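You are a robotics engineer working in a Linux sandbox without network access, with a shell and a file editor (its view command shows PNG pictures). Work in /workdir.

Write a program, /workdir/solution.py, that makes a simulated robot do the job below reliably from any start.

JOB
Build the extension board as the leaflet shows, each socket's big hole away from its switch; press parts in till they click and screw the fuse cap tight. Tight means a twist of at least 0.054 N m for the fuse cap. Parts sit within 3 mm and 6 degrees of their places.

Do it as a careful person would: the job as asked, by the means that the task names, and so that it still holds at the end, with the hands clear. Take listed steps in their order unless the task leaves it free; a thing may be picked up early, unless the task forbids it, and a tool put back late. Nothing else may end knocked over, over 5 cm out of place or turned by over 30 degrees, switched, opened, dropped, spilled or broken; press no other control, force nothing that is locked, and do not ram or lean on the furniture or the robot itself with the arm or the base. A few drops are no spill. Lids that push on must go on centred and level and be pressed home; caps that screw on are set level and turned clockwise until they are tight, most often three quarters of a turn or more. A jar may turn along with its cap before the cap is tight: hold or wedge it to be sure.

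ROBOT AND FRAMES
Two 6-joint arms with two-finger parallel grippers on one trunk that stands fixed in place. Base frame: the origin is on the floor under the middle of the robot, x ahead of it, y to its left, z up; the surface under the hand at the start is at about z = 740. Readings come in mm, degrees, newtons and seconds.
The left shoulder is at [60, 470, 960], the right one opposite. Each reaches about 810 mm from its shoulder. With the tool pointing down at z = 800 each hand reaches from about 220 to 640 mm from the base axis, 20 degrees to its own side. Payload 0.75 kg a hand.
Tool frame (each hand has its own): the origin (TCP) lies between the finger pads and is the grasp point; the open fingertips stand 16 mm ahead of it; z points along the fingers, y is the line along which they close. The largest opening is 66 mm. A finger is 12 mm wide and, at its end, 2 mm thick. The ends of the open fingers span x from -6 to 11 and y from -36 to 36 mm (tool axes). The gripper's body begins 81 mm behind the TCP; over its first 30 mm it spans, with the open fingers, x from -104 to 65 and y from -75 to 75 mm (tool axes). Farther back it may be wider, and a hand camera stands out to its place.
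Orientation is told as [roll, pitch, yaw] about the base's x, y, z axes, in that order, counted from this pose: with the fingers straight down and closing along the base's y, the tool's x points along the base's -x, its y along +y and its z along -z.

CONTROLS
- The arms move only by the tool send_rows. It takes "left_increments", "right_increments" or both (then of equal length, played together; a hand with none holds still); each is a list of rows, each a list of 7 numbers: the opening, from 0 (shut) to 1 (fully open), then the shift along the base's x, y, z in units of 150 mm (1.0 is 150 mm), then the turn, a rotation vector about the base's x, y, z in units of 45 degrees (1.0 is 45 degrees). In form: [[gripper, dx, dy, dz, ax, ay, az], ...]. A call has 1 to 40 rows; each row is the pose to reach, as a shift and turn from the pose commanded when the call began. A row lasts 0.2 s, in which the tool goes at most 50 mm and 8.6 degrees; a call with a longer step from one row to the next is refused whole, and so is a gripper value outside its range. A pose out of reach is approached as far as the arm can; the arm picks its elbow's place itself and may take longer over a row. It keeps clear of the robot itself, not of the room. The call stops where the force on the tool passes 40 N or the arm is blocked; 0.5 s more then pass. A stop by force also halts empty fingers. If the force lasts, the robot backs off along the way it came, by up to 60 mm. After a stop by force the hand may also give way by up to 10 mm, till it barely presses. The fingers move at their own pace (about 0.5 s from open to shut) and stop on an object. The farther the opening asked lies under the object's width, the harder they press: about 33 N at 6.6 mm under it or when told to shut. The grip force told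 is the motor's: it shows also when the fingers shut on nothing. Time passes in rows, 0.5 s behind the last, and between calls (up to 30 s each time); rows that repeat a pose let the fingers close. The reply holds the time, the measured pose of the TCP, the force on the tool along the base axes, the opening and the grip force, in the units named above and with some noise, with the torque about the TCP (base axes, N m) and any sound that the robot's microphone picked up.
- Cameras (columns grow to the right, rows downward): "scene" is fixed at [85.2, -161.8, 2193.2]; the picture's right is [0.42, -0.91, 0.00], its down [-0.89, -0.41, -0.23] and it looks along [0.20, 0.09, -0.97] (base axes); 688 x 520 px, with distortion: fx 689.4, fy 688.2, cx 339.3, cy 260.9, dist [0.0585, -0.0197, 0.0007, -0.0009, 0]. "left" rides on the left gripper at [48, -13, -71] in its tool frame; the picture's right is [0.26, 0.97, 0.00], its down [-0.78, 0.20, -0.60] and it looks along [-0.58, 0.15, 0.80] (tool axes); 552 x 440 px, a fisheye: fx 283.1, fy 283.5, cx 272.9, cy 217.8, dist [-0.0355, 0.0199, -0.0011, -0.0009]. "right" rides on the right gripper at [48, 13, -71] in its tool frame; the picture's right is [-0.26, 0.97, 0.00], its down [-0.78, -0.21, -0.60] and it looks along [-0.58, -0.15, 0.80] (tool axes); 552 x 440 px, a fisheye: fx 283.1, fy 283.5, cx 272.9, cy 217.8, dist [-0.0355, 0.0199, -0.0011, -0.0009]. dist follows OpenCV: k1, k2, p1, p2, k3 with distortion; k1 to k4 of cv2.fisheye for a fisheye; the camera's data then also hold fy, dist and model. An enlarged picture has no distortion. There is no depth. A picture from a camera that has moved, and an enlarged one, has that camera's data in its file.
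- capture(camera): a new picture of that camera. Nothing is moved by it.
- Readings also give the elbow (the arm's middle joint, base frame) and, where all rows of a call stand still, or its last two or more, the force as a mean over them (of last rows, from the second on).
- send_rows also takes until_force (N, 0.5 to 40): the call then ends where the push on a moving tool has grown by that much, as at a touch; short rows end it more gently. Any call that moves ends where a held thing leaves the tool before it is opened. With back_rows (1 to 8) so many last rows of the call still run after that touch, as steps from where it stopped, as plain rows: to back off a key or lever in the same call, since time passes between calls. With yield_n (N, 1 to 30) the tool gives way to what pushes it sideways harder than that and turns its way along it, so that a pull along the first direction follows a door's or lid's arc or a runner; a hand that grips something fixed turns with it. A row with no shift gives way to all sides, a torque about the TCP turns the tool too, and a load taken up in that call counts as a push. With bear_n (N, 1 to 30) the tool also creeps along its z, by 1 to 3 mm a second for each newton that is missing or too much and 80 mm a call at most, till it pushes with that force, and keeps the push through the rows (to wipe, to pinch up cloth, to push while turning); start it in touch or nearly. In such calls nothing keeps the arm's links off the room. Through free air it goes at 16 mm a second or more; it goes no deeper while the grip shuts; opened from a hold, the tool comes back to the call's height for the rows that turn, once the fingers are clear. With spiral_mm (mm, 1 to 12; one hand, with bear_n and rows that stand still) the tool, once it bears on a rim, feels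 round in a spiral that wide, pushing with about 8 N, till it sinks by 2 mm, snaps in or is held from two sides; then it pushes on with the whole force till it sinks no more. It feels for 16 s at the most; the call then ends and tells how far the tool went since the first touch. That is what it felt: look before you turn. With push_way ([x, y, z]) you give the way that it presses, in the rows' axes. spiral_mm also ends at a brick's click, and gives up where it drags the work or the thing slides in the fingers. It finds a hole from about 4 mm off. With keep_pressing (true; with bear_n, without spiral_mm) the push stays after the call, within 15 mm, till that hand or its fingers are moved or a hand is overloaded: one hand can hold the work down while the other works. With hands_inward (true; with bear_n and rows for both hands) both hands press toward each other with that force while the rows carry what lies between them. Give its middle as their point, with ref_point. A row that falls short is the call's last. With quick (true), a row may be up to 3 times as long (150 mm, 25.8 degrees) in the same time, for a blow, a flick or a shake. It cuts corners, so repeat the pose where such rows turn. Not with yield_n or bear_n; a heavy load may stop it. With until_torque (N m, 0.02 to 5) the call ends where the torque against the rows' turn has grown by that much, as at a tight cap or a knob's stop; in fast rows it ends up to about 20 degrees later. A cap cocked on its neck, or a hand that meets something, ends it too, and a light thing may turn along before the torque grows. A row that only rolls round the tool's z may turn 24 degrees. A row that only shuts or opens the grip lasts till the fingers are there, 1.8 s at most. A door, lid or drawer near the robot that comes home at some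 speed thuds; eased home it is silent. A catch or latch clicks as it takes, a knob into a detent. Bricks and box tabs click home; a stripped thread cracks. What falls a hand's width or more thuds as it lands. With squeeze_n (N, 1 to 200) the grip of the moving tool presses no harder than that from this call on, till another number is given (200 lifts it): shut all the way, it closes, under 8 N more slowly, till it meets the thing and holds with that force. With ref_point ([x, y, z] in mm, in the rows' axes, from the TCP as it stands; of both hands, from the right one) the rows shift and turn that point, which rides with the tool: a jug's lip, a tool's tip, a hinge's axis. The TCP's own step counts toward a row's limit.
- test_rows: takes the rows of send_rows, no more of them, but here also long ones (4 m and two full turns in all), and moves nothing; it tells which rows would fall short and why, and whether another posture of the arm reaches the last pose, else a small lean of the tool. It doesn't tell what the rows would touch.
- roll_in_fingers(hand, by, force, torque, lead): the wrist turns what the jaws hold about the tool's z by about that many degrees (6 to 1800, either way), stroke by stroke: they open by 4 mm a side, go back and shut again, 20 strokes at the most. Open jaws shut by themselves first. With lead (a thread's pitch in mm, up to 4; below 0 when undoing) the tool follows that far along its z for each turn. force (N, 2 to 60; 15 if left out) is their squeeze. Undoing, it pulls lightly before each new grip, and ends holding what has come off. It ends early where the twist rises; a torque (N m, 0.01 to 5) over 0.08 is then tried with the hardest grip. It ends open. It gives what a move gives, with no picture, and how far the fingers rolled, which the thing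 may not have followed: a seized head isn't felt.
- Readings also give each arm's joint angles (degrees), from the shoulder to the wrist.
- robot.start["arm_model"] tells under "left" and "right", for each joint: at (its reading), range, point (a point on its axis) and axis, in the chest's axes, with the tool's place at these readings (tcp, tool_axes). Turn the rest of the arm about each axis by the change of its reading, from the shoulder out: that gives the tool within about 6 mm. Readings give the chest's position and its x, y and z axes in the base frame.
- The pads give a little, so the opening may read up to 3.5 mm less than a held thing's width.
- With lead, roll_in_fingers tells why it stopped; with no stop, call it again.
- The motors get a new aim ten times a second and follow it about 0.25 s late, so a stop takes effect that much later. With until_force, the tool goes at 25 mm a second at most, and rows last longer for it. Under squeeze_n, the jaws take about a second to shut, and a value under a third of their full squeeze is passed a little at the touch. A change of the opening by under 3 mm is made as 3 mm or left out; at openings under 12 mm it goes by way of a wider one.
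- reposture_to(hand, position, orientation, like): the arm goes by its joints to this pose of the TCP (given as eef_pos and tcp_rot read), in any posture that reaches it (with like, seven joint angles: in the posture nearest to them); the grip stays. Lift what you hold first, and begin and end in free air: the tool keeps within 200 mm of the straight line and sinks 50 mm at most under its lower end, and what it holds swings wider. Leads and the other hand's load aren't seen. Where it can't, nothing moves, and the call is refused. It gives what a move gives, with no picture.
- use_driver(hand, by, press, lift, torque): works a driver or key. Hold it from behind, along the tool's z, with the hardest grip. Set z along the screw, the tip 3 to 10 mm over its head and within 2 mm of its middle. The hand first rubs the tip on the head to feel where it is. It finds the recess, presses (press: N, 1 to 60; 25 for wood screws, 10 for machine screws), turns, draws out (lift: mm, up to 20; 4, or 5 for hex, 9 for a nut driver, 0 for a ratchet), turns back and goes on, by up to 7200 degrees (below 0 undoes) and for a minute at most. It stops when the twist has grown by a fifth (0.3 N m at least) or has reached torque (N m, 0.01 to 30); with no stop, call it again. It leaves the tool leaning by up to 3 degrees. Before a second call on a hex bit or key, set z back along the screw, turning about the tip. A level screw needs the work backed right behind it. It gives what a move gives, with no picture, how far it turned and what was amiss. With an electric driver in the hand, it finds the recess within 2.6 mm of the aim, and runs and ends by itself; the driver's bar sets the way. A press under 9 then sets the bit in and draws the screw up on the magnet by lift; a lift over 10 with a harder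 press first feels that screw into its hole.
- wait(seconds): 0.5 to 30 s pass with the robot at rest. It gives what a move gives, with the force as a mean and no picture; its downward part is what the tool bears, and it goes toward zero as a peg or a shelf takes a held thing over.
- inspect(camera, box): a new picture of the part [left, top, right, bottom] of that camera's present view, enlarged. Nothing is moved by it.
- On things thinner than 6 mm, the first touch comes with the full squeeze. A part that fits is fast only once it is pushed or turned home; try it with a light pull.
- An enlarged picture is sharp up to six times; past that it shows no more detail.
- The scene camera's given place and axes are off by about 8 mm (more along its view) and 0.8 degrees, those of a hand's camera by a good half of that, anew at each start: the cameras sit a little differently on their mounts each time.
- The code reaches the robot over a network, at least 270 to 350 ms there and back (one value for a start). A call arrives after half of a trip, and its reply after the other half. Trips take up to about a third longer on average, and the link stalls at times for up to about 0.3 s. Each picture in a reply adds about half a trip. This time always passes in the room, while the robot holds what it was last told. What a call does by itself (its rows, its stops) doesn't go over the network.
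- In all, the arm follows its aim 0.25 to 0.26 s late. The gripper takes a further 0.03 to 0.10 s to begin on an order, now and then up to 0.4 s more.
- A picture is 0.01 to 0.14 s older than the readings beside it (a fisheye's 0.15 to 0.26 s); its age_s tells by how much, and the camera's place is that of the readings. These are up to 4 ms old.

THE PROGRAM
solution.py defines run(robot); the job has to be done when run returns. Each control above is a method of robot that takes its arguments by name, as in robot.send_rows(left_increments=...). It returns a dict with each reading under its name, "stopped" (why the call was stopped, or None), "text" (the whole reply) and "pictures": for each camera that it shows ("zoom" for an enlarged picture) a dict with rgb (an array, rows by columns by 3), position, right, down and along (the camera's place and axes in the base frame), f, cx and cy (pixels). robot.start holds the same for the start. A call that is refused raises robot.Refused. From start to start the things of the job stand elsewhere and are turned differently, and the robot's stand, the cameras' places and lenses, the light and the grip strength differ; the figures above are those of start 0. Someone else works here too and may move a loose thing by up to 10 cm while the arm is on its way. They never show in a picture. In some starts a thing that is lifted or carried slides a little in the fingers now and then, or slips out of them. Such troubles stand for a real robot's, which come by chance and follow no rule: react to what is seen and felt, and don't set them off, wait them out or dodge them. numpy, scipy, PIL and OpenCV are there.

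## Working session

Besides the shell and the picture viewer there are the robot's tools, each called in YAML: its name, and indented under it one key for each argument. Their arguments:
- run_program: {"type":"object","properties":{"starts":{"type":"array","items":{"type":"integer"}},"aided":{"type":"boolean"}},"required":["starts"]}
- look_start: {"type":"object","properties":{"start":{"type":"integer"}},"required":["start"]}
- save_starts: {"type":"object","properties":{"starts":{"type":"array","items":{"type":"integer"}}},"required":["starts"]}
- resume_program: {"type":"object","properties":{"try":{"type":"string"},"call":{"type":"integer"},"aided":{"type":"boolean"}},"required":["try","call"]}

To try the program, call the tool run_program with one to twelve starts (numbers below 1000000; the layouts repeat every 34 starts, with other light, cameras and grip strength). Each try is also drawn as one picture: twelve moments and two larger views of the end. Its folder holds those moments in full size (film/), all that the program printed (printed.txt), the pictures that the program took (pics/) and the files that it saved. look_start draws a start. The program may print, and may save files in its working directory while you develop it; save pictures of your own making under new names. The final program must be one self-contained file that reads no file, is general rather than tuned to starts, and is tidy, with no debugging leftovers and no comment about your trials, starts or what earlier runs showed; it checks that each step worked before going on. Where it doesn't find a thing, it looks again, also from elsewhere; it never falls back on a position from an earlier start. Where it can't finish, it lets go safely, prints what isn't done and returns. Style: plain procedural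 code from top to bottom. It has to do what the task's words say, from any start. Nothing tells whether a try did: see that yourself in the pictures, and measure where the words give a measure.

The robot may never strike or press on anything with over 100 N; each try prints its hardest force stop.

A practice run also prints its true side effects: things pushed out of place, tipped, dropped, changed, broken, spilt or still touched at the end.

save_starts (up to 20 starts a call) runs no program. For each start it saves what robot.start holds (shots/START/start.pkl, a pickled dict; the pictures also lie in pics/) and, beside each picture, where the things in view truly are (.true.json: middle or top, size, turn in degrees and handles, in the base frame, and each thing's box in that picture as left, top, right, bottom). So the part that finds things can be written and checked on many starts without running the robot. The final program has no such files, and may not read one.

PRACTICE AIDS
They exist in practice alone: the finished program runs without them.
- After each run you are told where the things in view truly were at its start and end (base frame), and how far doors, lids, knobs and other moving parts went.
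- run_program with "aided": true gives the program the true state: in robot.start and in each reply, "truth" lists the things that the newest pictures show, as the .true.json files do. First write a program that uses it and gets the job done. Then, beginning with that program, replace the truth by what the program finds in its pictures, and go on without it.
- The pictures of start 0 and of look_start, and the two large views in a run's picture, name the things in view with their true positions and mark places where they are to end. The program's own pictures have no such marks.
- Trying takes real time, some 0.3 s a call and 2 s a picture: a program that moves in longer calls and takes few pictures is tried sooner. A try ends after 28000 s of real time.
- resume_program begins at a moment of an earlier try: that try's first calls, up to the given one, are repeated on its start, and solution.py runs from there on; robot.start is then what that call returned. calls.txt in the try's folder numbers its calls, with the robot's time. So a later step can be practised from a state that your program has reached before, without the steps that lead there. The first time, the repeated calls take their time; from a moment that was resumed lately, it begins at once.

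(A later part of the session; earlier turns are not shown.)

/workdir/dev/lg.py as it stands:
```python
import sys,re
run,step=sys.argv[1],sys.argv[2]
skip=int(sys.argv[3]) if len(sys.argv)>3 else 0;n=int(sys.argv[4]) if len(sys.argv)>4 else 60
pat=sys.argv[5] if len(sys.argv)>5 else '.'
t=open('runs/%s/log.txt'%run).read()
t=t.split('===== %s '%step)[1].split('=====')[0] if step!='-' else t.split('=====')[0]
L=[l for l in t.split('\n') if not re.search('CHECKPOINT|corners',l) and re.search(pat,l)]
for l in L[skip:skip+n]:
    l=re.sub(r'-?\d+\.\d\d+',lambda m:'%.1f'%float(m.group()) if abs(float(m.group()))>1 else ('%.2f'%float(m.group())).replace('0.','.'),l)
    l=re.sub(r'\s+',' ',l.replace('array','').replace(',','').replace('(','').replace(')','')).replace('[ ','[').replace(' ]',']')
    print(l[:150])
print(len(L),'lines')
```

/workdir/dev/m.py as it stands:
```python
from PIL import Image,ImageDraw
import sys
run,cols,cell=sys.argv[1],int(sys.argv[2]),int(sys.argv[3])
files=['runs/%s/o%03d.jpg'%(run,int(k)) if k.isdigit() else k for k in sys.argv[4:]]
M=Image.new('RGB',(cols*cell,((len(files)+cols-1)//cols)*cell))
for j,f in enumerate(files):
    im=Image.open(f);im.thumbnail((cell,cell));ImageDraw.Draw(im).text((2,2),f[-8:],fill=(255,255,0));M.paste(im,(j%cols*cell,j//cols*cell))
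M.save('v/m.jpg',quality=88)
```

```bash
cd /workdir && python3 dev/lg.py 071_start68 16 0 90
```

```text
cover 
[784] plan cover right True 0.9 56.8 66 [634. -230.9 740.] [434.2 46.6 790.6] tilts [20 20] 
[790] look cover .91 [3.4 -3.2 .24 -.13 -.01 -.03] #198
[794] at grasp [-2.3 -.99 -1.5 -.32 .63 -0.1] [-7.8 -4.2 2.4] 
[795] shut 56.0 56.8 [-1.7 -.18 -1.7 -.24 .52 -.07] [-3.6 -3. 3.9] 
[797] in hand cover [.68 .96 .89] [.52 -0.1 .58 .41 .06 -.03] #199
[797] aside [-80 80 10] 2.6 
[803] in hand cover [.91 .92 .86] [.37 -.06 0.6 0.3 -.06 -.04] #200
[803] board .82 [.04 -.43 -0.7 -0.3 .33 -0.3] #201
[809] in hand cover [.82 .86 .78] [.23 -.17 .46 .34 -.13 -.01] #202
[809] board .83 [-.24 -.05 .21 -0.1 .03 .26] #203
[811] above [.53 .52 15.3 .08 .31 0.] 
[814] lowered [-.63 .08 9.6 .18 .41 -.02] 
[818] in hand cover [.96 .91 .87] [.23 -.17 .46 .34 -.13 -.01] #204
[818] board .86 [.17 .22 0.2 -.04 .04 -.05] #205
[818] in? 10.6 [-.11 -.26 9.5 .21 .45 .03] 
[818] TRIES cover 1 
[819] ROBOT send_rows stopped in row 3 right hand: the force on the tool passed its limit at 40 N the readings are from after the stop; the commanded 
Setback: the right arm was stopped: stopped in row 3 right hand: the force on the tool passed its limit at 40 N the readings are from after the stop; 
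[833] look cover .74 [-.49 -4.5 -6.8 .12 .22 -5.9] #206
[833] plan cover left False 5.5 56.8 66 [433.4 42.0 782.9] [420.7 386.6 782.9] tilts [20 20] 
[839] look cover 0.8 [0.5 .35 -1.5 -.18 .01 .25] #207
[843] at grasp [-.73 -1.9 .66 -.43 -.07 -.27] [-0.6 0.3 1.9] 
[844] shut 41.0 56.8 [-3.5 -2.7 -.22 -.06 -.23 -.46] [-2.3 1.1 4.5] 
Setback: the fingers haven't shut on the cover.
[858] look cover 0.7 [6.7 -1.1 -.84 .46 .05 .27] #208
Setback: no hand can get at the cover.
[870] look cover 0.7 [.45 -.32 .32 -.04 .22 -0.] #209
Setback: no hand can get at the cover.
[882] look cover .68 [.27 .17 .04 -.12 .07 .12] #210
Setback: no hand can get at the cover.
[894] look cover .67 [-.14 -.12 .05 .34 .03 -.22] #211
Setback: no hand can get at the cover.
[906] look cover .72 [0.2 -.11 -0.7 -.57 -.29 0.1] #212
Setback: no hand can get at the cover.
[918] look cover .67 [-0.5 .41 .46 .42 .13 -.11] #213
Setback: no hand can get at the cover.
Not done: cover fuse cap.
38 lines
```

View /workdir/runs/071_start68/film.png

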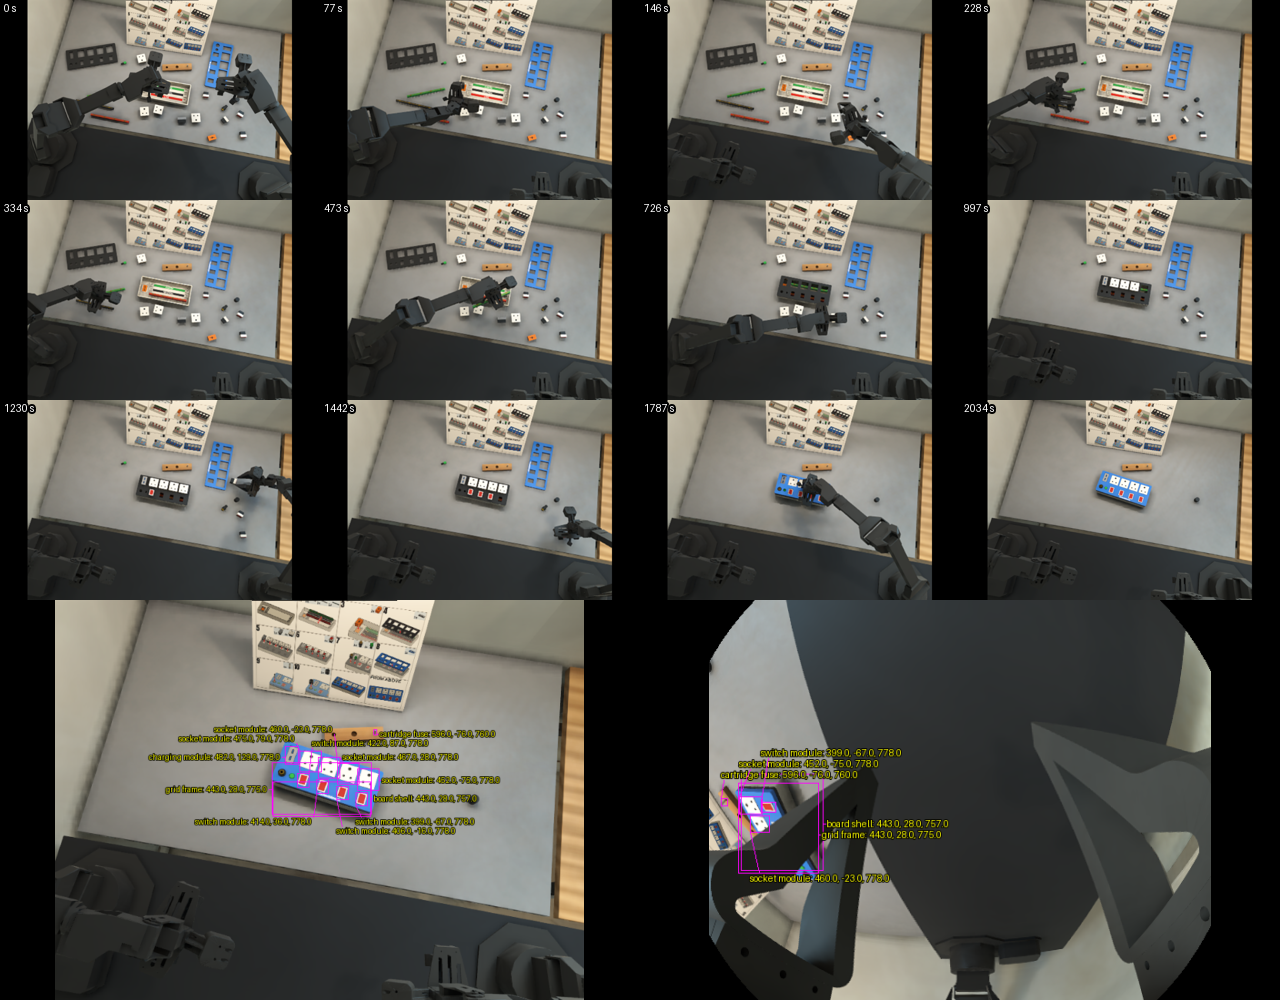

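```bash
cd /workdir && cat src/80_inserting.py; sed -n '/TRIES cover/,/plan cover left/p' runs/071_start68/log.txt | cut -c1-260
```

```text
# ---------------------------------------------------------------- putting parts in
# A part is tilted so that one corner of its foot dips into the hole, with room to spare. The corner is
# then moved against the hole's walls, and the part is righted as it goes down along them. The frame and
# the cover are guided over too short a way for that, so they are lined up closely and lowered level.

STEPS = [(name, at(20, y, 6)) for name, (y, _) in RAIL_PLACES.items()]
STEPS += [("surge guard", at(-108, 0, 6)), ("frame", at(0, 0, 29)), ("charger", at(-106, 24, 24))]
STEPS += [("socket", at(x, 24, 24)) for x in COLUMNS] + [("switch", at(x, -30, 24)) for x in COLUMNS]
STEPS += [("holder", at(-113, -30, 24)), ("lamp", at(-86, -30, 24)), ("cover", at(0, 0, 40))]
STEPS += [("fuse", at(-113, -30, 40)), ("cap", at(-113, -30, 52))]
# Each kind's foot: its size and its tilts along x and y; the room that its corner is given; and how far
# under the rim it lies when dipped, when fully worked in and when seated. The cap goes over its neck, so
# its foot is that neck and its room lies outward.
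FEET = {kind: dict(zip(("size", "tilts", "spare", "dip", "depth", "guide"), map(np.array, values)))
        for kinds, *values in (
            (RAIL_PLACES, (200, 12), (2.3, 23), (4.5, 2.8), 4.3, 8, 7),
            (["surge guard"], (24, 40), (17, 10), 2.8, 3.8, 6, 5.5),
            (["frame"], (260, 104), (0, 0), 0, 0, 4.5, 5),
            (["charger"], (18, 40), (24, 11), 2.8, 4.7, 13, 16),
            (["socket"], (36, 40), (12, 11), 2.8, 4.7, 13, 16),
            (["switch"], (18, 25), (24, 18), 2.8, 4.5, 13, 16),
            (["holder"], (14, 14), (24, 24), 2.0, 3.6, 13, 16),
            (["lamp"], (10, 10), (24, 24), 1.8, 3.0, 13, 16),
            (["cover"], (240, 93), (0, 0), 0, 0, 3.5, 12),
            (["fuse"], (6, 6), (24, 24), 1.2, 2.2, 13, 20),
            (["cap"], (13, 13), (10, 10), -1.2, 1.6, 4, 8))
        for kind in kinds}


def look_at_board(world, arm, picture, place, doubt, but=None):
    T = world["board"]["pose"]
    others = [fingers(arm)] + ([(MODELS[arm["held"]["kind"]], held_pose(arm))] if arm["held"] else [])
    others += [(MODELS[but["kind"]], but["pose"])] if but else []
    covariance = about(T, apply(T, place[:3, 3]), (doubt, doubt, 1.0), (0.3, 0.3, doubt / 3))
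    fit = locate(picture, board_model(world, but), T, covariance, others)
    trace("board", fit and round(fit["score"], 2), fit and twist_to(T @ place, fit["pose"] @ place), picture=picture, fits=[fit])
    if not fit or fit["score"] < 0.3:
        raise Setback("the board isn't where it was")
    move_board(world, fit["pose"])


def line_up(world, arm, place, doubt):
    """Finds both the held part and the board in a picture."""
    kind = arm["held"]["kind"]
    low, high = bounds(kind)
    rim = frame_points(low[0] - 45, high[0] + 45, low[1] - 45, high[1] + 45, FEET[kind]["guide"], 30)
    picture = hand_picture(world, arm, np.vstack([surroundings(kind, held_pose(arm), 6),
                                                  apply(world["board"]["pose"] @ place, rim)]))
    look_in_hand(arm, picture, [(board_model(world), world["board"]["pose"])])
    look_at_board(world, arm, picture, place, doubt)


def hover_over(world, arm, place):
    """Lines the held part up from above its place. A long part hides too much, so it is held aside for that."""
    kind, board = arm["held"]["kind"], world["board"]["pose"]
    above = raised(board @ place @ inv(arm["in hand"]), HOVER + release_height(kind))
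    if kind in LONG:
        shifts = np.array(list(itertools.product(range(-120, 121, 40), range(-120, 121, 40), (10, 40, 70))))
        tools, rim = shifted(above, shifts), frame_points(-134, 134, -56, 56, 34, 10)
        fine = (leeway(joints_for(arm, tools)) > 3) & (clearances(relief(world)[2:], tools, hand_points(arm))[0] > 20)
        merits = np.sqrt(share_in_sight(arm, tools, apply(board, rim[np.abs(rim[:, 0]) > 90])))
        merits += 2 * fine - np.linalg.norm(shifts, axis=1) / 800
        trace("aside", shifts[merits.argmax()], merits.max())
        travel(world, arm, joints_for(arm, tools[merits.argmax()] if fine.any() else above))
        line_up(world, arm, place, 4)
    travel(world, arm, joints_for(arm, above))
    if kind not in LONG:
        line_up(world, arm, place, 4)


def corners_of(kind):
    """The ways in which the foot of a part can lead: toward its corners, or all round."""
    if kind in ROUND:
        return list(rz(np.arange(0, 360, 45))[:, :2, 0])
    return list(np.array([(1, 1), (-1, 1), (-1, -1), (1, -1)]))


def dipped(kind, corner, sideways, depth, tilt):
    """The pose, from its seat, of a tilted part whose corner lies so far beyond its place and under the rim."""
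    foot = FEET[kind]
    angles, point = foot["tilts"] * corner * tilt, np.r_[corner * foot["size"] / 2, 0]
    shift = np.r_[corner * sideways, foot["guide"] - depth]
    return pose(rot((-angles[1], angles[0], 0)), point + shift) @ pose(p=-point)


def tilted_poses(kind):
    """For each corner, the poses from its seat in which a part leans most on its way in."""
    return np.array([[dipped(kind, corner, 0, 4, tilt) for tilt in ((1, 1), (kind not in LONG, 1))]
                     for corner in corners_of(kind)])


def best_corner(world, arm, place, tried):
    """The corner with which the hand has most room, and that rather pushes the board back than away."""
    kind, seat = arm["held"]["kind"], world["board"]["pose"] @ place
    maps, corners = relief(world), corners_of(kind)
    tools = seat @ tilted_poses(kind) @ inv(arm["in hand"])
    room, tools = leeway(joints_for(arm, tools)).min(1), tools[:, 0]
    q, final = joints_for(arm, tools), joints_for(arm, seat @ inv(arm["in hand"]))
    tips = clearances(maps[:1], tools, opened(TIP_POINTS, arm["opening"]))[0]
    points = np.vstack([opened(ROOT_POINTS, arm["opening"]), BODY_POINTS])
    body = clearances(maps[1:2], tools, points)[0]
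    drift = seat[:2, :2].T @ (world["board"]["pose"] - world["home"])[:2, 3]
    eye = apply(tools, arm["camera"][None, :3, 3])[:, 0] - tools[:, :3, 3]
    costs = (np.abs(q - final).max(1) / 15 + np.maximum(8 - room, 0) * 3 + np.maximum(1 - tips, 0)
             + np.maximum(6 - body, 0) * 3 + 50 * near_stand(arm, q, points)
             + np.array(corners) @ (drift * FEET[kind]["spare"]) / 25
             + np.maximum(0.65 - eye[:, 2] / np.linalg.norm(eye, axis=1), 0) * 12
             + [2 * sum(np.array_equal(corner, other) for other in tried) for corner in corners])
    trace("corners", costs, room.round(), tips.round(), body.round())
    if room[costs.argmin()] < 0:
        raise Setback(f"the arm can't tilt the {kind} into its place")
    return corners[costs.argmin()]


def height_left(world, arm, place):
    """How far the highest corner of the held part's foot stands above its seat."""
    foot = level(rectangle(*FEET[arm["held"]["kind"]]["size"]), 0)
    return apply(inv(world["board"]["pose"] @ place) @ held_pose(arm), foot)[:, 2].max()


def lower_in(world, arm, place):
    """Takes the held plate level down into its place, from where it has come to rest just above it."""
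    foot = FEET[arm["held"]["kind"]]

    def tool(depth):
        return raised(world["board"]["pose"] @ place, foot["guide"] - depth) @ inv(arm["in hand"])

    glide(world, arm, tool(-9), 15)
    line_up(world, arm, place, 2)
    arrive(world, arm, tool(-3.5), apply(arm["in hand"], [(-100, 0, 0), (100, 0, 0)]), 0.7)
    trace("above", off(world, arm, place))
    sink(world, arm, tool(foot["depth"]), arm["in hand"][:3, 3])
    trace("lowered", off(world, arm, place))


def work_in(world, arm, place, corner):
    """Takes the held part from above its hole down into it, with this corner leading."""
    kind = arm["held"]["kind"]
    size, _, spare, dip, depth, guide = FEET[kind].values()
    long, over_fuse = kind in LONG, 13 * (kind == "cap")
    entry = -0.45 if kind in ROUND else -1

    def tool(sideways, depth, tilt):
        seat = world["board"]["pose"] @ place
        return seat @ dipped(kind, corner, sideways * spare, depth, tilt) @ inv(arm["in hand"])

    glide(world, arm, tool(entry, -8 - over_fuse, 1), 15)
    if not long:
        line_up(world, arm, place, 2)
    point = apply(arm["in hand"], np.r_[corner * size / 2, 0])
    arrive(world, arm, tool(entry, -3 - over_fuse, 1), np.array([point, arm["in hand"][:3, 3]]), 1.0)
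    trace("above", corner, cstate(world, arm, place, corner))
    sink(world, arm, tool(entry, dip, 1), point)
    trace("dipped", cstate(world, arm, place, corner), arm["force"])
    # A stage: sideways in x and y (in spares), depth, tilt along x and y, push along x and y, and its rows.
    # The board gives way to the push, so the part keeps on moving to stay in touch with the walls.
    righted = min(depth, 2 * dip + 1)
    stages = [(entry, entry, dip, 1, 1, 0, 0, 0)]
    if long:
        stages += [(0.6, -1, dip + 0.5, 1, 1, 1, 0, 4), (0.9, -1, dip + 0.5, 0, 1, 1, 0, 4)]
    stages += [(1.0 if long else 0.7, 0.7, dip + 1, not long, 1, 1, 1, 4),
               (1.1 if long else 0.9, 1.0, (dip + 1 + righted) / 2, (not long) / 2, 0.5, 1, 1, 4),
               (1.2, 1.2, righted, 0, 0, 1, 1, 4), (0, 0, depth, 0, 0, 0, 0, 3)]
    for a, b in zip(stages, stages[1:]):
        rows = np.linspace(a, b, b[-1] + 1)[1:]
        tools = np.array([tool(row[:2], row[2], row[3:5]) for row in rows])
        path = joints_for(arm, tools)
        pushes = (rows[:, 5:7] * corner * np.copysign(0.4, spare)) @ (world["board"]["pose"] @ place)[:3, :2].T
        strains = [strain(arm, q, apply(true_pose(arm, q), point), push) for q, push in zip(path, pushes)]
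        follow(world, arm, path, strains)
        trace("stage", cstate(world, arm, place, corner), arm["force"])
        if apply(tool_pose(arm), point)[2] - apply(tools[-1], point)[2] > 4.5:
            break
    relax(world, arm)


def has_entered(world, arm, place):
    """True if the held part is seen over its seat, with all of its foot under the rim."""
    line_up(world, arm, place, 3)
    foot = FEET[arm["held"]["kind"]]
    trace("in?", round(height_left(world, arm, place), 1), off(world, arm, place))
    return (foot["guide"] - height_left(world, arm, place) > min(0.4 * min(foot["depth"], foot["guide"]), 3)
            and norm((held_pose(arm) - world["board"]["pose"] @ place)[:2, 3]) < 3.5)


def press(world, arm, point, forces):
    """Pushes down at a point, harder each time, till something clicks."""
    push, before, clicks = strain(arm, arm["target"], point, -UP), 0, arm["clicks"]
    for force in forces:
        ramp = np.r_[np.linspace(before, force, 5)[1:], force]
        reply, before = follow(world, arm, [arm["target"]] * 5, np.outer(ramp, push), pressing=True), force
        trace("press", force, twist_to(true_pose(arm, arm["target"]), tool_pose(arm)), arm["force"])
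        if arm["clicks"] > clicks or reply["stopped"]:
            break
    follow(world, arm, [arm["target"]] * 2, pressing=True)


def press_with_fingertips(world, thing, offset):
    """Presses on a part, this far along it from its middle, with the shut fingers of the better placed hand."""
    kind, arms = thing["kind"], list(world["arms"].values())
    spot = apply(thing["place"], (offset, -7 if kind in PLATES else 0, bounds(kind)[1][2]))
    maps, point = relief(world), apply(world["board"]["pose"], spot)
    tools = pose(ATTITUDES, point - ATTITUDES @ FINGERTIP)
    costs = np.array([tool_costs(arm, maps, raised(tools, 6), np.zeros(len(tools)), True) for arm in arms])
    if not np.isfinite(costs.min()):
        raise Setback(f"no hand can press on the {kind}")
    arm, T = arms[costs.min(1).argmin()], tools[costs.min(0).argmin()]
    park(world, but=arm)
    arm["grip"], clicks = 0, arm["clicks"]
    travel(world, arm, joints_for(arm, raised(T, 40)))
    picture = hand_picture(world, arm, box_corners(point - 70, point + (70, 70, 0)))
    look_at_board(world, arm, picture, pose(p=spot), 4, thing)
    T = shifted(T, apply(world["board"]["pose"], spot) - point)
    arrive(world, arm, raised(T, 4 + thing["height"]), FINGERTIP[None], 1.2)
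    glide(world, arm, T, 3)
    forces = (8,) if kind == "fuse" else (12, 20) if kind in RAIL_PLACES else (12, 20, 27, 34, 41, 48)
    press(world, arm, apply(T, FINGERTIP), forces)
    thing["clicked"] = arm["clicks"] > clicks
    arm["grip"] = 0
    rise(world, arm)
    return arm


def look_at_seat(world, arm, thing):
    """Notes how high a part that was let go stands above its seat. Outside its hole it is loose again."""
    kind, place, guide = thing["kind"], thing["place"], FEET[thing["kind"]]["guide"]
    if kind in LONG:
        sights = [world["board"]["pose"][:3, :3] @ rx(slant) @ -UP for slant in (40, -40)]
        arm = bring_camera(world, surroundings(kind, thing["pose"], 0), 230, sights) or arm
    picture = hand_picture(world, arm, surroundings(kind, thing["pose"], 35))
    look_at_board(world, arm, picture, place, 4, thing)
    others = [fingers(arm), (board_model(world, thing), world["board"]["pose"])]
    swing = min(12, 600 / np.ptp(bounds(kind), axis=0).max())
    inside, outside = (locate(picture, MODELS[kind], raised(thing["pose"], height), covariance, others, good=0.9)
                       for height, covariance in ((1, spread((0.3, 0.3, guide / 3), (1, 1, swing / 12))),
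                                                  (guide, spread((5, 5, 2), swing))))
    scores = [fit["score"] if fit else 0 for fit in (inside, outside)]
    trace("seat", kind, np.array(scores), [twist_to(np.eye(4), inv(thing["pose"]) @ fit["pose"]) for fit in (inside, outside) if fit], picture=picture, fits=[inside])
    if max(scores) < 0.4:
        thing.update(state="gone", pose=raised(thing["pose"], guide), propped=True)
        raise Setback(f"the {kind} isn't at its place")
    T = outside["pose"] if scores[1] > scores[0] + (0.25 if kind in RAIL_PLACES else 0.1) else inside["pose"]
    thing["height"] = apply(inv(thing["pose"]) @ T, level(rectangle(*FEET[kind]["size"]), 0))[:, 2].max()
    if thing["height"] > (4 if kind in RAIL_PLACES else guide - 1):
        thing.update(state="loose", pose=T, propped=True)
        raise Setback(f"the {kind} lies outside its place")


def is_home(world, arm, thing):
    """The rails and the fuse only rest in their seats; all other parts click."""
    if thing["clicked"]:
        return True
    look_at_seat(world, arm, thing)
    return thing["kind"] in (*RAIL_PLACES, "fuse") and thing["height"] < (4 if thing["kind"] == "fuse" else 2)


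def release_height(kind):
    """How far above its seat a part is let go, where the fingers can't follow it all the way."""
    return float(FEET[kind]["guide"] - FEET[kind]["depth"] + 1.5) if kind in ("cover", "fuse", "cap") else 0.0


def insert(world, arm, place):
    """Brings the held part into its place, presses it as far as the grip allows, and lets it go."""
    thing, tried, clicks = arm["held"], [], arm["clicks"]
    kind = thing["kind"]
    park(world, but=arm)
    for attempt in range(5):
        hover_over(world, arm, place)
        slide = twist_to(inv(arm["grasp"]), arm["in hand"])
        if kind not in ("fuse", *RAIL_PLACES) and (norm(slide[3:]) > 10 or slide[2] > 3 or norm(slide[:3]) > 6):
            raise Setback(f"the {kind} has slid in the fingers")
        if not attempt: checkpoint(world, "above%d" % world["step"])
        if kind in PLATES:
            lower_in(world, arm, place)
        else:
            tried.append(best_corner(world, arm, place, tried))
            work_in(world, arm, place, tried[-1])
        if has_entered(world, arm, place):
            break
        rise(world, arm, 8 + FEET[kind]["guide"] + 13 * (kind == "cap"))
    else:
        raise Setback(f"the {kind} doesn't go in")
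    trace("TRIES", kind, attempt + 1)
    if kind == "cap":
        turn_cap(world, arm, clear_turn(world, arm, arm["target"])[1])
    elif not release_height(kind) and arm["clicks"] == clicks:
        glide(world, arm, raised(true_pose(arm, arm["target"]), -max(height_left(world, arm, place) - 1, 0)), 3)
        if arm["clicks"] == clicks:
            press(world, arm, apply(world["board"]["pose"] @ place, middle(kind)),
                  (12,) if kind in RAIL_PLACES else (12, 20, 27))
    let_go(world, arm, 9 if kind == "cap" else 2.5)
    thing.update(state="seated", place=place, pose=world["board"]["pose"] @ place, height=0.0,
                 clicked=arm["clicks"] > clicks)
    rise(world, arm)
    return thing


[818] TRIES cover 1 
[819] ROBOT send_rows stopped in row 3 (right hand): the force on the tool passed its limit at 40 N (the readings are from after the stop); the commanded pose is now the measured one
Setback: the right arm was stopped: stopped in row 3 (right hand): the force on the tool passed its limit at 40 N (the readings are from after the stop); the commanded pose is now the measured one.
[833] look cover 0.74 [-0.49 -4.48 -6.84  0.12  0.22 -5.89] #206
[833] plan cover left False 5.5 56.8 66 [433.44  42.02 782.93] [420.67 386.64 782.93] tilts [20, 20] 
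```

```bash
cd /workdir && python3 dev/m.py 071_start68 3 600 204 205 206 207 208 209; sed -n '818,826p' runs/071_start68/calls.txt | cut -c1-300
```

```text
818 1791.1 s inspect
819 1794.0 s send_rows
820 1796.2 s send_rows
821 1797.2 s reposture_to
822 1803.7 s send_rows
823 1804.0 s inspect
824 1804.4 s inspect
825 1804.9 s inspect
826 1805.3 s inspect
```

View /workdir/v/m.jpg

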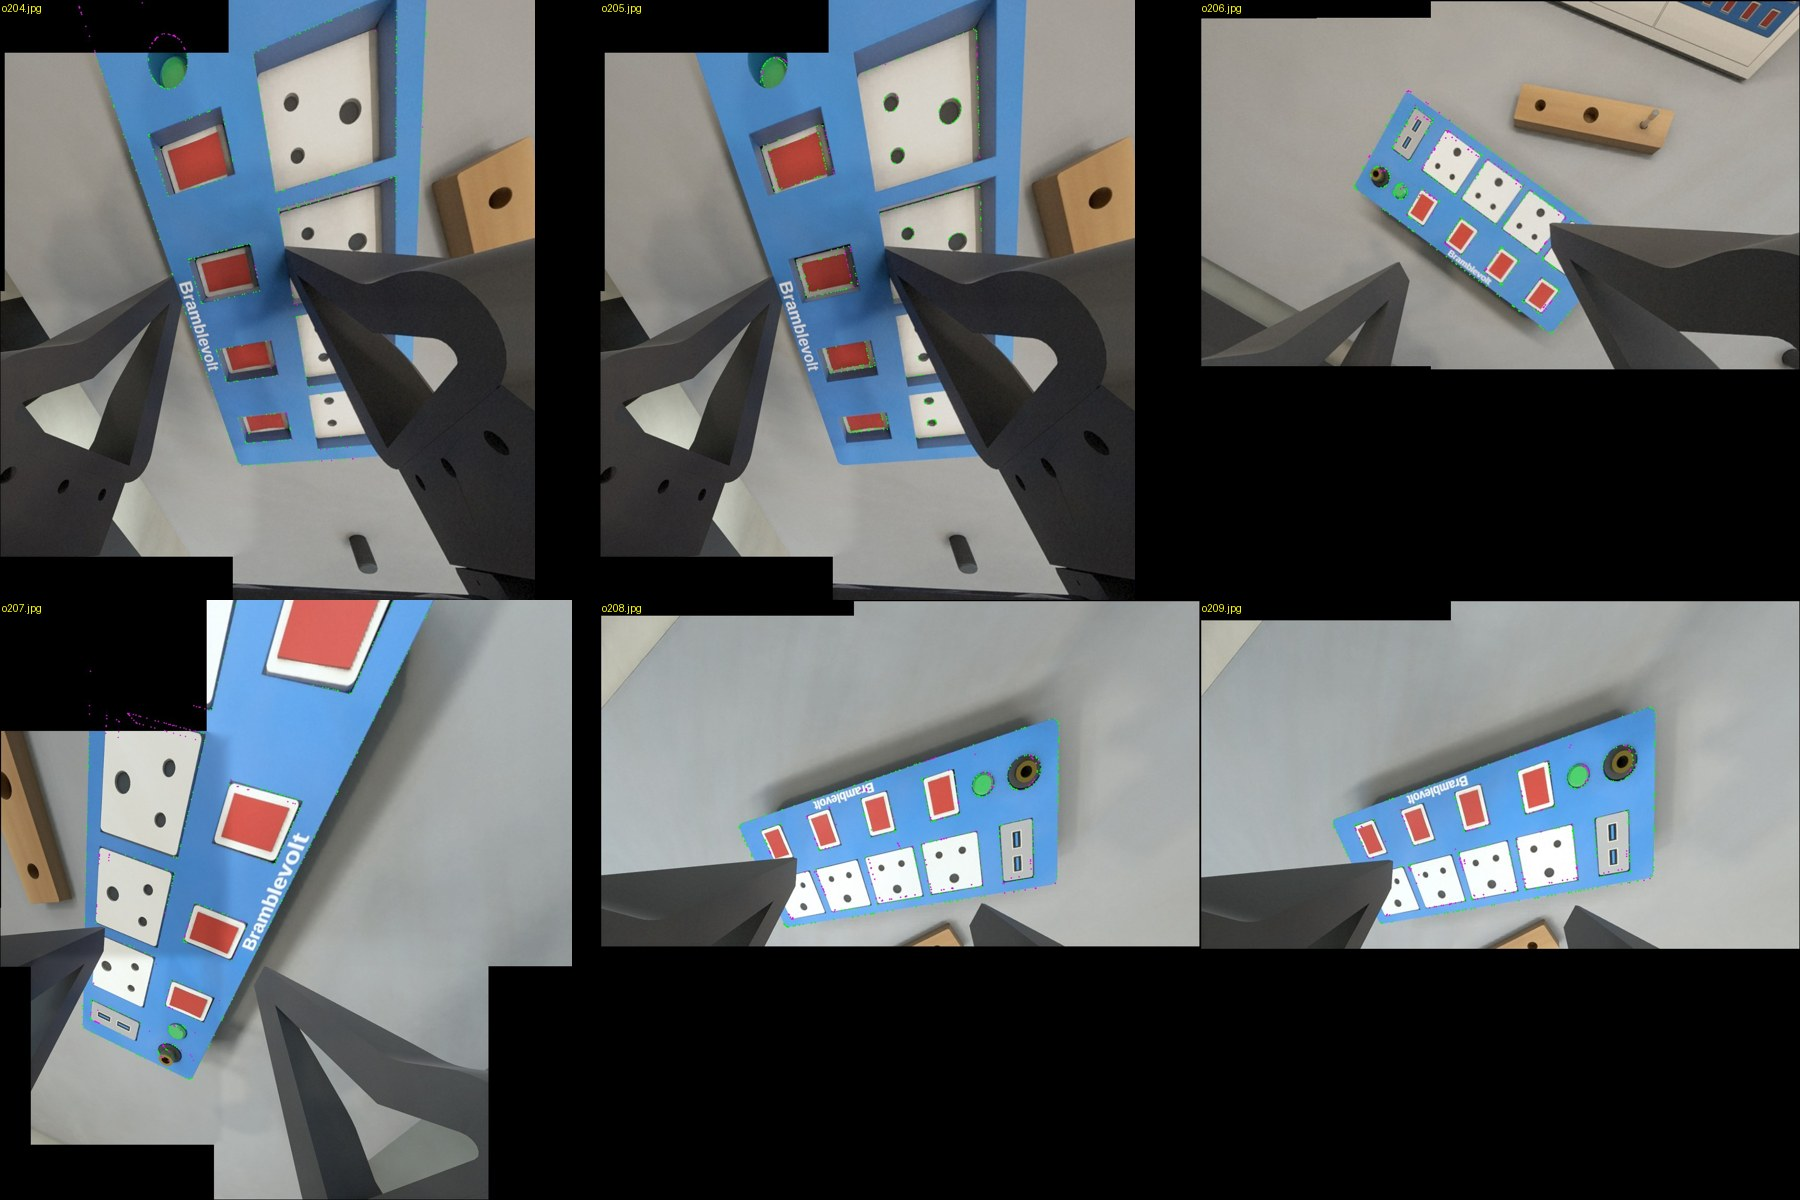

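```bash
cd /workdir && for s in 56 58 60 72 66; do echo "--- $s"; python3 dev/lg.py 071_start$s 4 0 16 'plan|look |shut|at grasp|in hand|Setback|ROBOT|aside|lowered|in\?' | cut -c1-135; done
```

```text
--- 56
[261] plan frame left True 0.0 20.5 30 [616.8 514.2 740.] [426.6 193.6 770.6] tilts [0 1] 
[266] look frame .75 [4.7 2.4 .54 .11 -0.4 -.02] #78
[269] at grasp [.03 -.23 1.1 .25 0. -.21] [-1.6 -0.1 1.6] 
[270] shut 20.2 20.5 [-.27 -.42 .48 .23 0.1 -.11] [-9. -0.8 3.5] 
[272] in hand frame [.81 .92 .87] [.45 .01 .19 -.11 -.06 -.16] #79
[272] aside [-80 80 10] 2.6 
[273] ROBOT send_rows stopped in row 9 left hand: the held thing left the tool; the commanded pose is now the measured one
Setback: the frame has slipped out of the fingers.
[285] look switch .66 [.76 -.83 -.45 -0.1 .21 -.03] #80
[288] look frame .75 [3.8 1.9 .75 -.04 -.03 -.13] #82
[288] plan frame left True 0.0 20.5 30 [590.9 449.9 740.8] [426.6 193.6 770.6] tilts [0 1] 
[293] look frame .75 [.37 -.12 .15 -.05 -.07 .02] #83
[296] at grasp [1.1 -.16 .93 .02 -.54 .05] [1.9 -0.6 0.6] 
[297] shut 20.0 20.5 [1.2 -.26 .63 .02 -.54 .05] [2.3 0.8 4.9] 
[299] in hand frame [.75 .93 .88] [0.1 -.04 .67 -.38 -.36 .22] #84
[299] aside [-80 80 10] 2.6 
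22 lines
--- 58
[249] plan frame left True 6.7 59.5 66 [715.8 509.4 740.] [479.1 234.6 770.7] tilts [15 14] 
[252] look frame 0.7 [2.1 .96 -.08 .16 .04 -.38] #63
[256] at grasp [-1.8 -.77 -2.8 .01 .26 .06] [-7.5 -0.6 1.9] 
[257] shut 58.8 59.5 [-.78 -.59 -2.9 .17 .11 .08] [-12.1 -1.7 2.3] 
[258] ROBOT send_rows stopped in row 8 left hand: the held thing left the tool; the commanded pose is now the measured one
Setback: the frame has slipped out of the fingers.
[272] look frame .63 [3.1 .97 -0. -.04 -.02 -.34] #65
[272] plan frame left False 7.9 59.5 66 [719.1 514.5 740.] [538.1 461.0 740.] tilts [20 20] 
[277] look frame .76 [-.83 -.11 -.33 .26 .03 .08] #66
[283] at grasp [-1.5 -1.5 -3.3 .18 .51 -.03] [-9.4 -0.9 1.7] 
[284] shut 58.8 59.5 [-1.1 -1.4 -3.4 0.3 .23 -.14] [-0.8 0.3 2.5] 
[286] in hand frame [.42 .91 .87] [-1.7 .43 -.86 -.43 -.07 -.15] #67
[291] in hand frame [0.8 .74 .68] [-1.7 .43 -.86 -.43 -.07 -.15] #68
[296] plan frame left True 0.0 20.5 30 [538.1 461.0 740.] [479.1 234.6 770.7] tilts [0 1] 
[301] look frame .79 [-1.6 -.77 .17 -0. .05 -.12] #69
[303] at grasp [-1.1 -.34 -.01 -.17 .18 -.21] [-0.7 0. 1.3] 
25 lines
--- 60
[226] plan frame left True 0.0 20.5 30 [566.9 493.8 740.] [454.4 173.7 770.3] tilts [0 0] 
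[231] look frame .77 [-2.1 -2.1 .37 .14 .16 .11] #58
[235] at grasp [.64 -.28 0.1 0.2 -.23 -.02] [0.6 0.1 2.5] 
[236] shut 20.2 20.5 [.43 -.08 -0.2 0.2 -.24 -.11] [0.9 1. 4.6] 
[238] in hand frame [.75 .91 .87] [-0.3 -.06 -.32 .11 -.54 .01] #59
[238] aside [40 -80 70] 2.5 
[243] in hand frame [.36 .86 .82] [-.23 -.01 4.3 -.15 -.46 -.04] #60
Setback: the frame has slid in the fingers.
[245] ROBOT send_rows heard: thud | stopped in row 7 left hand: the held thing left the tool; the commanded pose is now the measured on
Setback: the frame has slipped out of the fingers.
[264] look frame .59 [-.18 0.4 1.7 0.5 -1.0 -0.1] #63
[264] plan frame left True 0.0 20.5 30 [457.5 174.5 773.5] [454.5 173.8 769.2] tilts [2 0] 
[269] look frame .69 [-.95 103.4 -0.4 -.09 .88 .11] #64
[269] plan frame left True 0.0 20.5 30 [456.5 277.9 773.1] [454.5 173.8 769.2] tilts [1 0] 
[274] look frame None None #65
Setback: the frame isn't where it was.
29 lines
--- 72
[264] plan frame left True 0.0 20.5 30 [501.1 400.1 740.] [436.1 85.7 770.4] tilts [0 0] 
[269] look frame .67 [.16 .23 .57 .05 .24 -.08] #66
[272] at grasp [-1.1 0.1 .41 .06 .13 -.04] [-1.2 0.6 5.1] 
[273] shut 0.0 20.5 [-1.1 0.3 -.09 .06 .13 -.04] [-0.5 -0.1 3.1] 
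Setback: the fingers haven't shut on the frame.
[287] look frame None None #67
[290] look frame .67 [1.1 .56 .51 0.2 .11 -.08] #69
[290] plan frame left True 0.0 20.5 30 [570.8 401.6 740.5] [436.1 85.7 770.4] tilts [0 0] 
[295] look frame .68 [-.48 .06 0.5 -.14 -.24 .17] #70
[298] at grasp [-.05 .42 .45 -.12 -.05 -.11] [0.8 -0.5 1.6] 
[299] shut 20.2 20.5 [-.06 .53 .05 -.04 -.17 -0.1] [3.6 0.1 7.8] 
[301] in hand frame [.79 .94 .86] [0.3 -.21 .64 .34 -.06 -.02] #71
[301] aside [0 80 10] 2.5 
[306] in hand frame [.83 .83 .75] [0.3 -.21 .64 .34 -.06 -.02] #72
[312] in hand frame [.76 .77 .71] [.29 -0.2 .81 .34 -.08 -.11] #74
[315] ROBOT send_rows stopped in row 9 left hand: the held thing left the tool; the commanded pose is now the measured one
19 lines
--- 66
[254] plan frame left True 0.0 20.5 30 [502.9 364.1 740.] [424.8 28.8 771.4] tilts [0 1] 
[259] look frame .72 [1.9 4.7 1.4 .12 .07 .73] #62
[262] at grasp [-2.2 -.23 -1.1 -.23 .29 -.38] [-0.3 0.1 2.7] 
[263] shut 20.0 20.5 [-2.3 -.13 -1.3 -.23 .29 -.38] [-2.7 1.2 2.9] 
[265] in hand frame [.79 .91 .82] [.02 -.23 .41 .34 -.14 -.06] #63
[265] aside [0 80 10] 2.5 
[270] in hand frame [.35 0.8 .69] [-.77 .04 .05 -.03 -0.4 -.07] #64
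[276] in hand frame [.31 .69 .61] [-.31 -.28 .49 .39 -0.1 -.12] #66
[283] lowered [3.1 -.62 1.8 .01 -.38 -.08] 
[287] in hand frame [.59 .64 0.6] [-.24 -.29 .31 .25 -.02 .02] #68
[287] in? 2.7 [2.8 -.65 1.8 .36 -.27 -.16] 
Setback: the frame lies outside its place.
[308] look frame .68 [.36 -.38 -1.1 .07 .15 -0.1] #72
[316] ROBOT send_rows heard: snap
14 lines
```

```bash
cd /workdir && for s in 66 72; do echo "--- $s"; grep -B4 -A3 "Setback: the left arm was stopped" runs/071_start$s/log.txt | cut -c1-420; done; echo; python3 dev/lg.py 071_start62 0 0 40 'plan|look |shut|Setback|ROBOT|in\?|dipped|TRIES|seat' | cut -c1-135;  grep -h "passed its limit" runs/071_start62/log.txt -B3 | cut -c1-200
```

```text
--- 66
[78] ===== 0 live rail 
[78] plan live rail left True 4.9 7.7 18 [244.02 340.12 740.  ] [393.15  12.14 746.  ] tilts [5, 5] 
[81] look live rail 0.78 [-3.84  2.31  1.01 -0.19 -0.48  0.26] #25
[84] ROBOT send_rows left hand out of reach, approached as far as the arm can: row 7 (row 7: the arm would meet the robot's body; short by 3.0 mm and 0.0 degrees)
Setback: the left arm was stopped: out of reach.
[95] board anew 0.6678394446372986 [ 0.46 -0.34 -2.67 -0.04  1.63 -0.19] 
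[97] look live rail 0.91 [-4.63  2.32  0.16 -0.18 -0.01  0.1 ] #26
[97] plan live rail left True 5.0 7.7 18 [239.39 342.43 740.16] [393.2   11.91 746.  ] tilts [15, 15] 
--- 72
[70] ===== 0 live rail 
[70] plan live rail left True 2.8 7.7 18 [251.98 340.67 740.  ] [403.51  66.54 746.  ] tilts [5, 5] 
[72] look live rail 0.83 [-1.15 -1.85 -0.21  0.46 -0.83  0.28] #23
[75] ROBOT send_rows left hand out of reach, approached as far as the arm can: row 7 (row 7: the arm would meet the robot's body; short by 3.0 mm and 0.0 degrees)
Setback: the left arm was stopped: out of reach.
[88] look live rail 0.75 [-1.3  -2.21  0.3   0.09  0.28  0.12] #24
[88] plan live rail left True 2.6 7.7 18 [250.68 338.47 740.3 ] [403.51  66.54 746.  ] tilts [5, 5] 
[90] look live rail 0.79 [ 0.4   0.01  0.61  0.   -1.1   0.14] #25

[83] plan live rail left True 2.1 7.7 18 [288.3 340.4 740.] [482.1 50.7 746.] tilts [10 10] 
[85] look live rail 0.8 [.16 4.7 1.4 -.14 -.05 .38] #27
[88] shut 6.6 7.7 [1.5 -1.2 .08 -.25 -.28 -.38] [-0.9 -0.5 8.1] 
[97] dipped [-7.6 -.97 6.7 22.5 2.9 .26] [-2.3 3.1 1.6] 
[106] in? 6.4 [3.2 -.52 4.5 -3.2 -.92 -0.2] 
[115] dipped [-3.9 -1.4 5.2 23.0 -2.1 -0.1] [-0.3 0.5 1.8] 
[126] in? 2.0 [-4.2 -.25 1.7 -2.1 .05 -.01] 
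[135] dipped [-2.9 -2.0 5.2 23.0 -1.9 -.11] [-0.6 1.3 2.2] 
[146] in? 1.7 [-8.3 -0.2 1.5 -2.0 .03 -.05] 
[156] dipped [-4.9 -1.8 4.3 22.9 2.4 -.17] [0.3 -0.4 1.8] 
[167] in? 6.3 [5.4 -.23 5.7 -2.0 -.19 .03] 
[180] dipped [-3.7 -3.1 3.6 23.2 -2.2 .09] [-2.8 2.3 4.] 
[191] in? 2.8 [-5.1 .08 1.8 -1.7 -.43 -.19] 
Setback: the live rail doesn't go in.
[212] look live rail .69 [-.91 -0.7 .12 -.13 .16 -.16] #50
[212] plan live rail left True 1.0 7.7 18 [315.8 125.8 740.1] [472.2 36.7 746.2] tilts [5 5] 
[214] look live rail .85 [.57 -.09 .82 -.14 -.29 .14] #51
[219] shut 6.6 7.7 [-.11 .61 -1.6 .34 -.23 -.21] [-1. 2.3 3.6] 
[229] dipped [-2.4 -1.2 3.8 22.9 -1.9 -.04] [-2.5 2.1 1.6] 
[240] in? 2.0 [.46 -.17 .96 -2.9 .41 .02] 
[240] TRIES live rail 1 
[248] seat live rail [.55 .68] [[.09 -.07 .42 -.27 -.14 -.04] [.26 3.3 1.2 11.7 0.1 .09]] #58
22 lines
[825] TRIES switch 1 
[827] press 12 [ 0.08 -0.26  0.22  1.66 -1.46 -0.66] [ 2.9 -6.  17.2] 
[828] press 20 [-0.   -0.24 -0.33  3.34 -2.65 -1.87] [  6.4 -10.7  28.5] 
[829] ROBOT send_rows heard: snap | stopped in row 5 (left hand): the force on the tool passed its limit at 43 N (the readings are from after the stop); the commanded pose is now the measured one
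```

```bash
cd /workdir && cat src/30_arms.py src/85_screwing.py
```

```text
# ---------------------------------------------------------------- the arms
# Joint angles are those that the motors read. An arm's calibration turns them into true poses.
# The joints are soft, so a motor's aim has to lead the joint by its friction, sag and load.

SHOULDERS = {"left": np.array([60.0, 470.0, 960.0]), "right": np.array([60.0, -470.0, 960.0])}
CAMERA_PLACES = {"left": (48, -12.7, -71), "right": (48, 12.7, -71)}
UPPER_ARM = np.array([59.55, 0.0, 300.0])
FOREARM, WRIST = 300.0, 199.8
DOWN = np.diag([-1.0, 1.0, -1.0])
LOWEST = np.array([-165.0, -25.0, 20.0, -130.0, 16.0, -166.0])
HIGHEST = np.array([165.0, 71.5, 165.0, 130.0, 119.0, 166.0])
STIFFNESS = np.array([43.0, 265.0, 227.0, 10.0, 37.0, 10.0])
FULL_OPENING = 66.0


def forward(hand, q):
    R = rz(q[..., 0]) @ ry(q[..., 1])
    p = SHOULDERS[hand] + R @ UPPER_ARM
    R = R @ ry(q[..., 2])
    p = p + R[..., 2] * FOREARM
    R = R @ rz(q[..., 3]) @ ry(q[..., 4]) @ rz(q[..., 5])
    return pose(R, p + R[..., 2] * WRIST)


def backward(hand, T):
    """The joint angles for a pose, with the elbow up; the arm is stretched if it is too far."""
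    wrist = T[..., :3, 3] - T[..., :3, 2] * WRIST - SHOULDERS[hand]
    upper, crank = np.hypot(UPPER_ARM[0], UPPER_ARM[2]), np.arctan2(UPPER_ARM[0], UPPER_ARM[2])
    cosine = np.clip(((wrist ** 2).sum(-1) - upper ** 2 - FOREARM ** 2) / (2 * upper * FOREARM), -1, 1)
    bend = np.arccos(cosine)
    lean = (np.arctan2(np.hypot(wrist[..., 0], wrist[..., 1]), wrist[..., 2]) - crank
            - np.arctan2(FOREARM * np.sin(bend), upper + FOREARM * cosine))
    q = [heading(wrist), lean / DEG, (bend + crank) / DEG]
    M = ry(-q[1] - q[2]) @ rz(-q[0]) @ T[..., :3, :3]
    return np.stack(q + [heading(M[..., 2]), np.arccos(np.clip(M[..., 2, 2], -1, 1)) / DEG,
                         heading(M[..., 2, :2] * (-1, 1))], -1)


def leeway(q):
    """How far the joint angles lie within their ranges."""
    return np.minimum(q - LOWEST, HIGHEST - q).min(-1)


def true_pose(arm, q):
    return arm["foot"] @ forward(arm["hand"], q + arm["offsets"])


def tool_pose(arm):
    return true_pose(arm, arm["joints"])


def held_pose(arm):
    return tool_pose(arm) @ arm["in hand"]


def joints_for(arm, T):
    return backward(arm["hand"], inv(arm["foot"]) @ T) - arm["offsets"]


def lag(q, way):
    """By how much the aims lead the joints while these move this way (-1 to 1 for each)."""
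    load = 0.84 * np.sin((q[1] + 11) * DEG) + 0.62 * np.sin((q[1] + q[2]) * DEG)
    load += 0.07 * (ry(q[1] + q[2]) @ rz(q[3]) @ ry(q[4]))[0, 2]
    friction = np.array([0.15, 0.15 + 0.6 * abs(load), 0.36, 0.17, 0.21, 0.1])
    return np.array([0, -0.03 - load, -0.42, 0, 0, 0]) + friction * way


def strain(arm, q, point, force):
    """By how much the aims lead the joints while this point of the tool pushes with a force."""
    local = apply(inv(true_pose(arm, q)), point)
    motion = (apply(true_pose(arm, q + np.eye(6) * 0.01), local[None])[:, 0] - point) / (10 * DEG)
    return motion @ force / STIFFNESS / DEG


def given_pose(picture):
    axes = np.array([picture["right"], picture["down"], picture["along"]]).T
    return pose(Rotation.from_matrix(axes).as_matrix(), picture["position"])


def read_pose(reply, hand):
    roll, pitch, yaw = reply[hand + "_tcp_rot"]
    return pose(rz(yaw) @ ry(pitch) @ rx(roll) @ DOWN, reply[hand + "_eef_pos"])


def take_readings(world, reply):
    for hand, arm in world["arms"].items():
        arm["joints"] = backward(hand, read_pose(reply, hand))
        arm["opening"] = reply[hand + "_opening"]
        arm["force"] = np.array(reply[hand + "_wrist_force"])
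    return reply


def new_arm(start, hand):
    """The camera's given place is shifted against the tool's reading, by the same amount in all postures."""
    lens, read = start["pictures"][hand], read_pose(start, hand)
    camera = pose((inv(read) @ given_pose(lens))[:3, :3], CAMERA_PLACES[hand])
    return {"hand": hand, "offsets": np.zeros(6), "foot": np.eye(4), "lens error": np.eye(4), "lens": lens,
            "camera": camera, "camera shift": (given_pose(lens) - read @ camera)[:3, 3],
            "bias": np.zeros(6), "grip": FULL_OPENING, "held": None, "clicks": 0}


def reposture(world, arm, q):
    """Goes to joint angles through free air. Afterwards the commanded pose is known again."""
    T = forward(arm["hand"], q)
    sign = -1 if arm["hand"] == "left" else 1
    reply = world["robot"].reposture_to(
        hand=arm["hand"], position=T[:3, 3].tolist(),
        orientation=Rotation.from_matrix(T[:3, :3] @ DOWN).as_euler("xyz", degrees=True).tolist(),
        like=[float(angle) for angle in (sign * q[0], q[1], 0, q[2], sign * q[3], q[4], sign * q[5])])
    arm.update(aim=q, target=q, way=np.zeros(6), unsure=False)
    return take_readings(world, reply)


def play(world, arm, aims, **options):
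    """Sends the motors through these aims, one to a row or more where the step is long."""
    hand = arm["hand"]
    path = [arm["aim"]]
    for q in aims:
        count = 1
        while True:
            steps = np.linspace(path[-1], q, count + 1)
            poses = forward(hand, steps)
            twists = [twist_to(A, B) for A, B in zip(poses, poses[1:])]
            longest = max(max(norm(twist[:3]) / 46, norm(twist[3:]) / 8.2) for twist in twists)
            if longest <= 1:
                break
            count = max(count + 1, int(count * longest))
        path += list(steps[1:])
    for first in range(0, len(path) - 1, 40):
        poses = forward(hand, np.array(path[first:first + 41]))
        rows = [[arm["grip"] / FULL_OPENING, *(twist_to(poses[0], T) / np.repeat((150, 45), 3)).tolist()]
                for T in poses[1:]]
        reply = take_readings(world, world["robot"].send_rows(**{hand + "_increments": rows}, **options))
        arm["aim"] = path[first + len(rows)]
        arm["clicks"] += reply["text"].count("snap")
        if reply["stopped"] or "out of reach" in reply["text"]:
            arm.update(aim=arm["joints"], target=arm["joints"], way=np.zeros(6), unsure=True)
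            break
    return reply


# ---------------------------------------------------------------- screwing the cap on
# The wrist turns it stroke by stroke with a light grip, which slips before the thread could strip.

PITCH, TWIST, CAP_GRIP = 2.0, 0.08, 23.0


def clear_turn(world, arm, q):
    """The widest range of the last joint in which the hand's body keeps clear of everything."""
    angles = np.arange(-156.0, 157, 4)
    path = np.c_[np.tile(q[:5], (len(angles), 1)), angles]
    gaps = clearances(relief(world)[2:], true_pose(arm, path), BODY_POINTS)[0]
    blocked = np.r_[-1, np.flatnonzero((gaps < 5) | near_stand(arm, path, BODY_POINTS)), len(angles)]
    widest = np.diff(blocked).argmax()
    if np.diff(blocked)[widest] < 10:
        raise Setback("the hand has no room to turn the cap")
    return angles[blocked[widest] + 1], angles[blocked[widest + 1] - 1]


def turn_cap(world, arm, last):
    """One clockwise stroke up to this angle of the last joint; True if the growing twist ended it."""
    set_grip(world, arm, 0, squeeze_n=10)
    angles = np.arange(0, last - arm["target"][5], 8)[1:]
    if not len(angles):
        return False
    path = joints_for(arm, raised(true_pose(arm, arm["target"]), -PITCH * angles / 360))
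    path[:, 5] += angles
    reply = follow(world, arm, path, pressing=True, until_torque=TWIST)
    trace("stroke", angles[-1], arm["joints"][5], twist_to(true_pose(arm, path[-1]), tool_pose(arm))[:3], reply[arm["hand"] + "_moment"], arm["force"], arm["opening"])
    return "torque" in (reply["stopped"] or "")


def screw_tight(world, cap):
    """Goes on till the cap is right down and has twice stopped the wrist."""
    def grip_pose(R):
        return pose(R, apply(cap["pose"], (0, 0, cap["height"] + CAP_GRIP)))

    def upright(arm):
        return np.r_[joints_for(arm, raised(grip_pose(DOWN), 30))[:5], 0]

    arm, stops = min(world["arms"].values(), key=lambda arm: (leeway(upright(arm)) < 2, is_parked(arm))), 0
    park(world, but=arm)
    for _ in range(12):
        q = upright(arm)
        q[5], last = clear_turn(world, arm, joints_for(arm, grip_pose(DOWN)))
        arm["grip"] = 40
        travel(world, arm, q)
        look_at_seat(world, arm, cap)
        if stops >= 2 and cap["height"] < 1.5:
            return
        T = grip_pose(true_pose(arm, q)[:3, :3])
        arrive(world, arm, raised(T, 8), np.array([(0, 0, 9)]), 0.8)
        glide(world, arm, T, 3)
        stops = stops + 1 if turn_cap(world, arm, last) else 0
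        set_grip(world, arm, 40)
        rise(world, arm, 30)
    raise Setback("the cap doesn't get tight")
```

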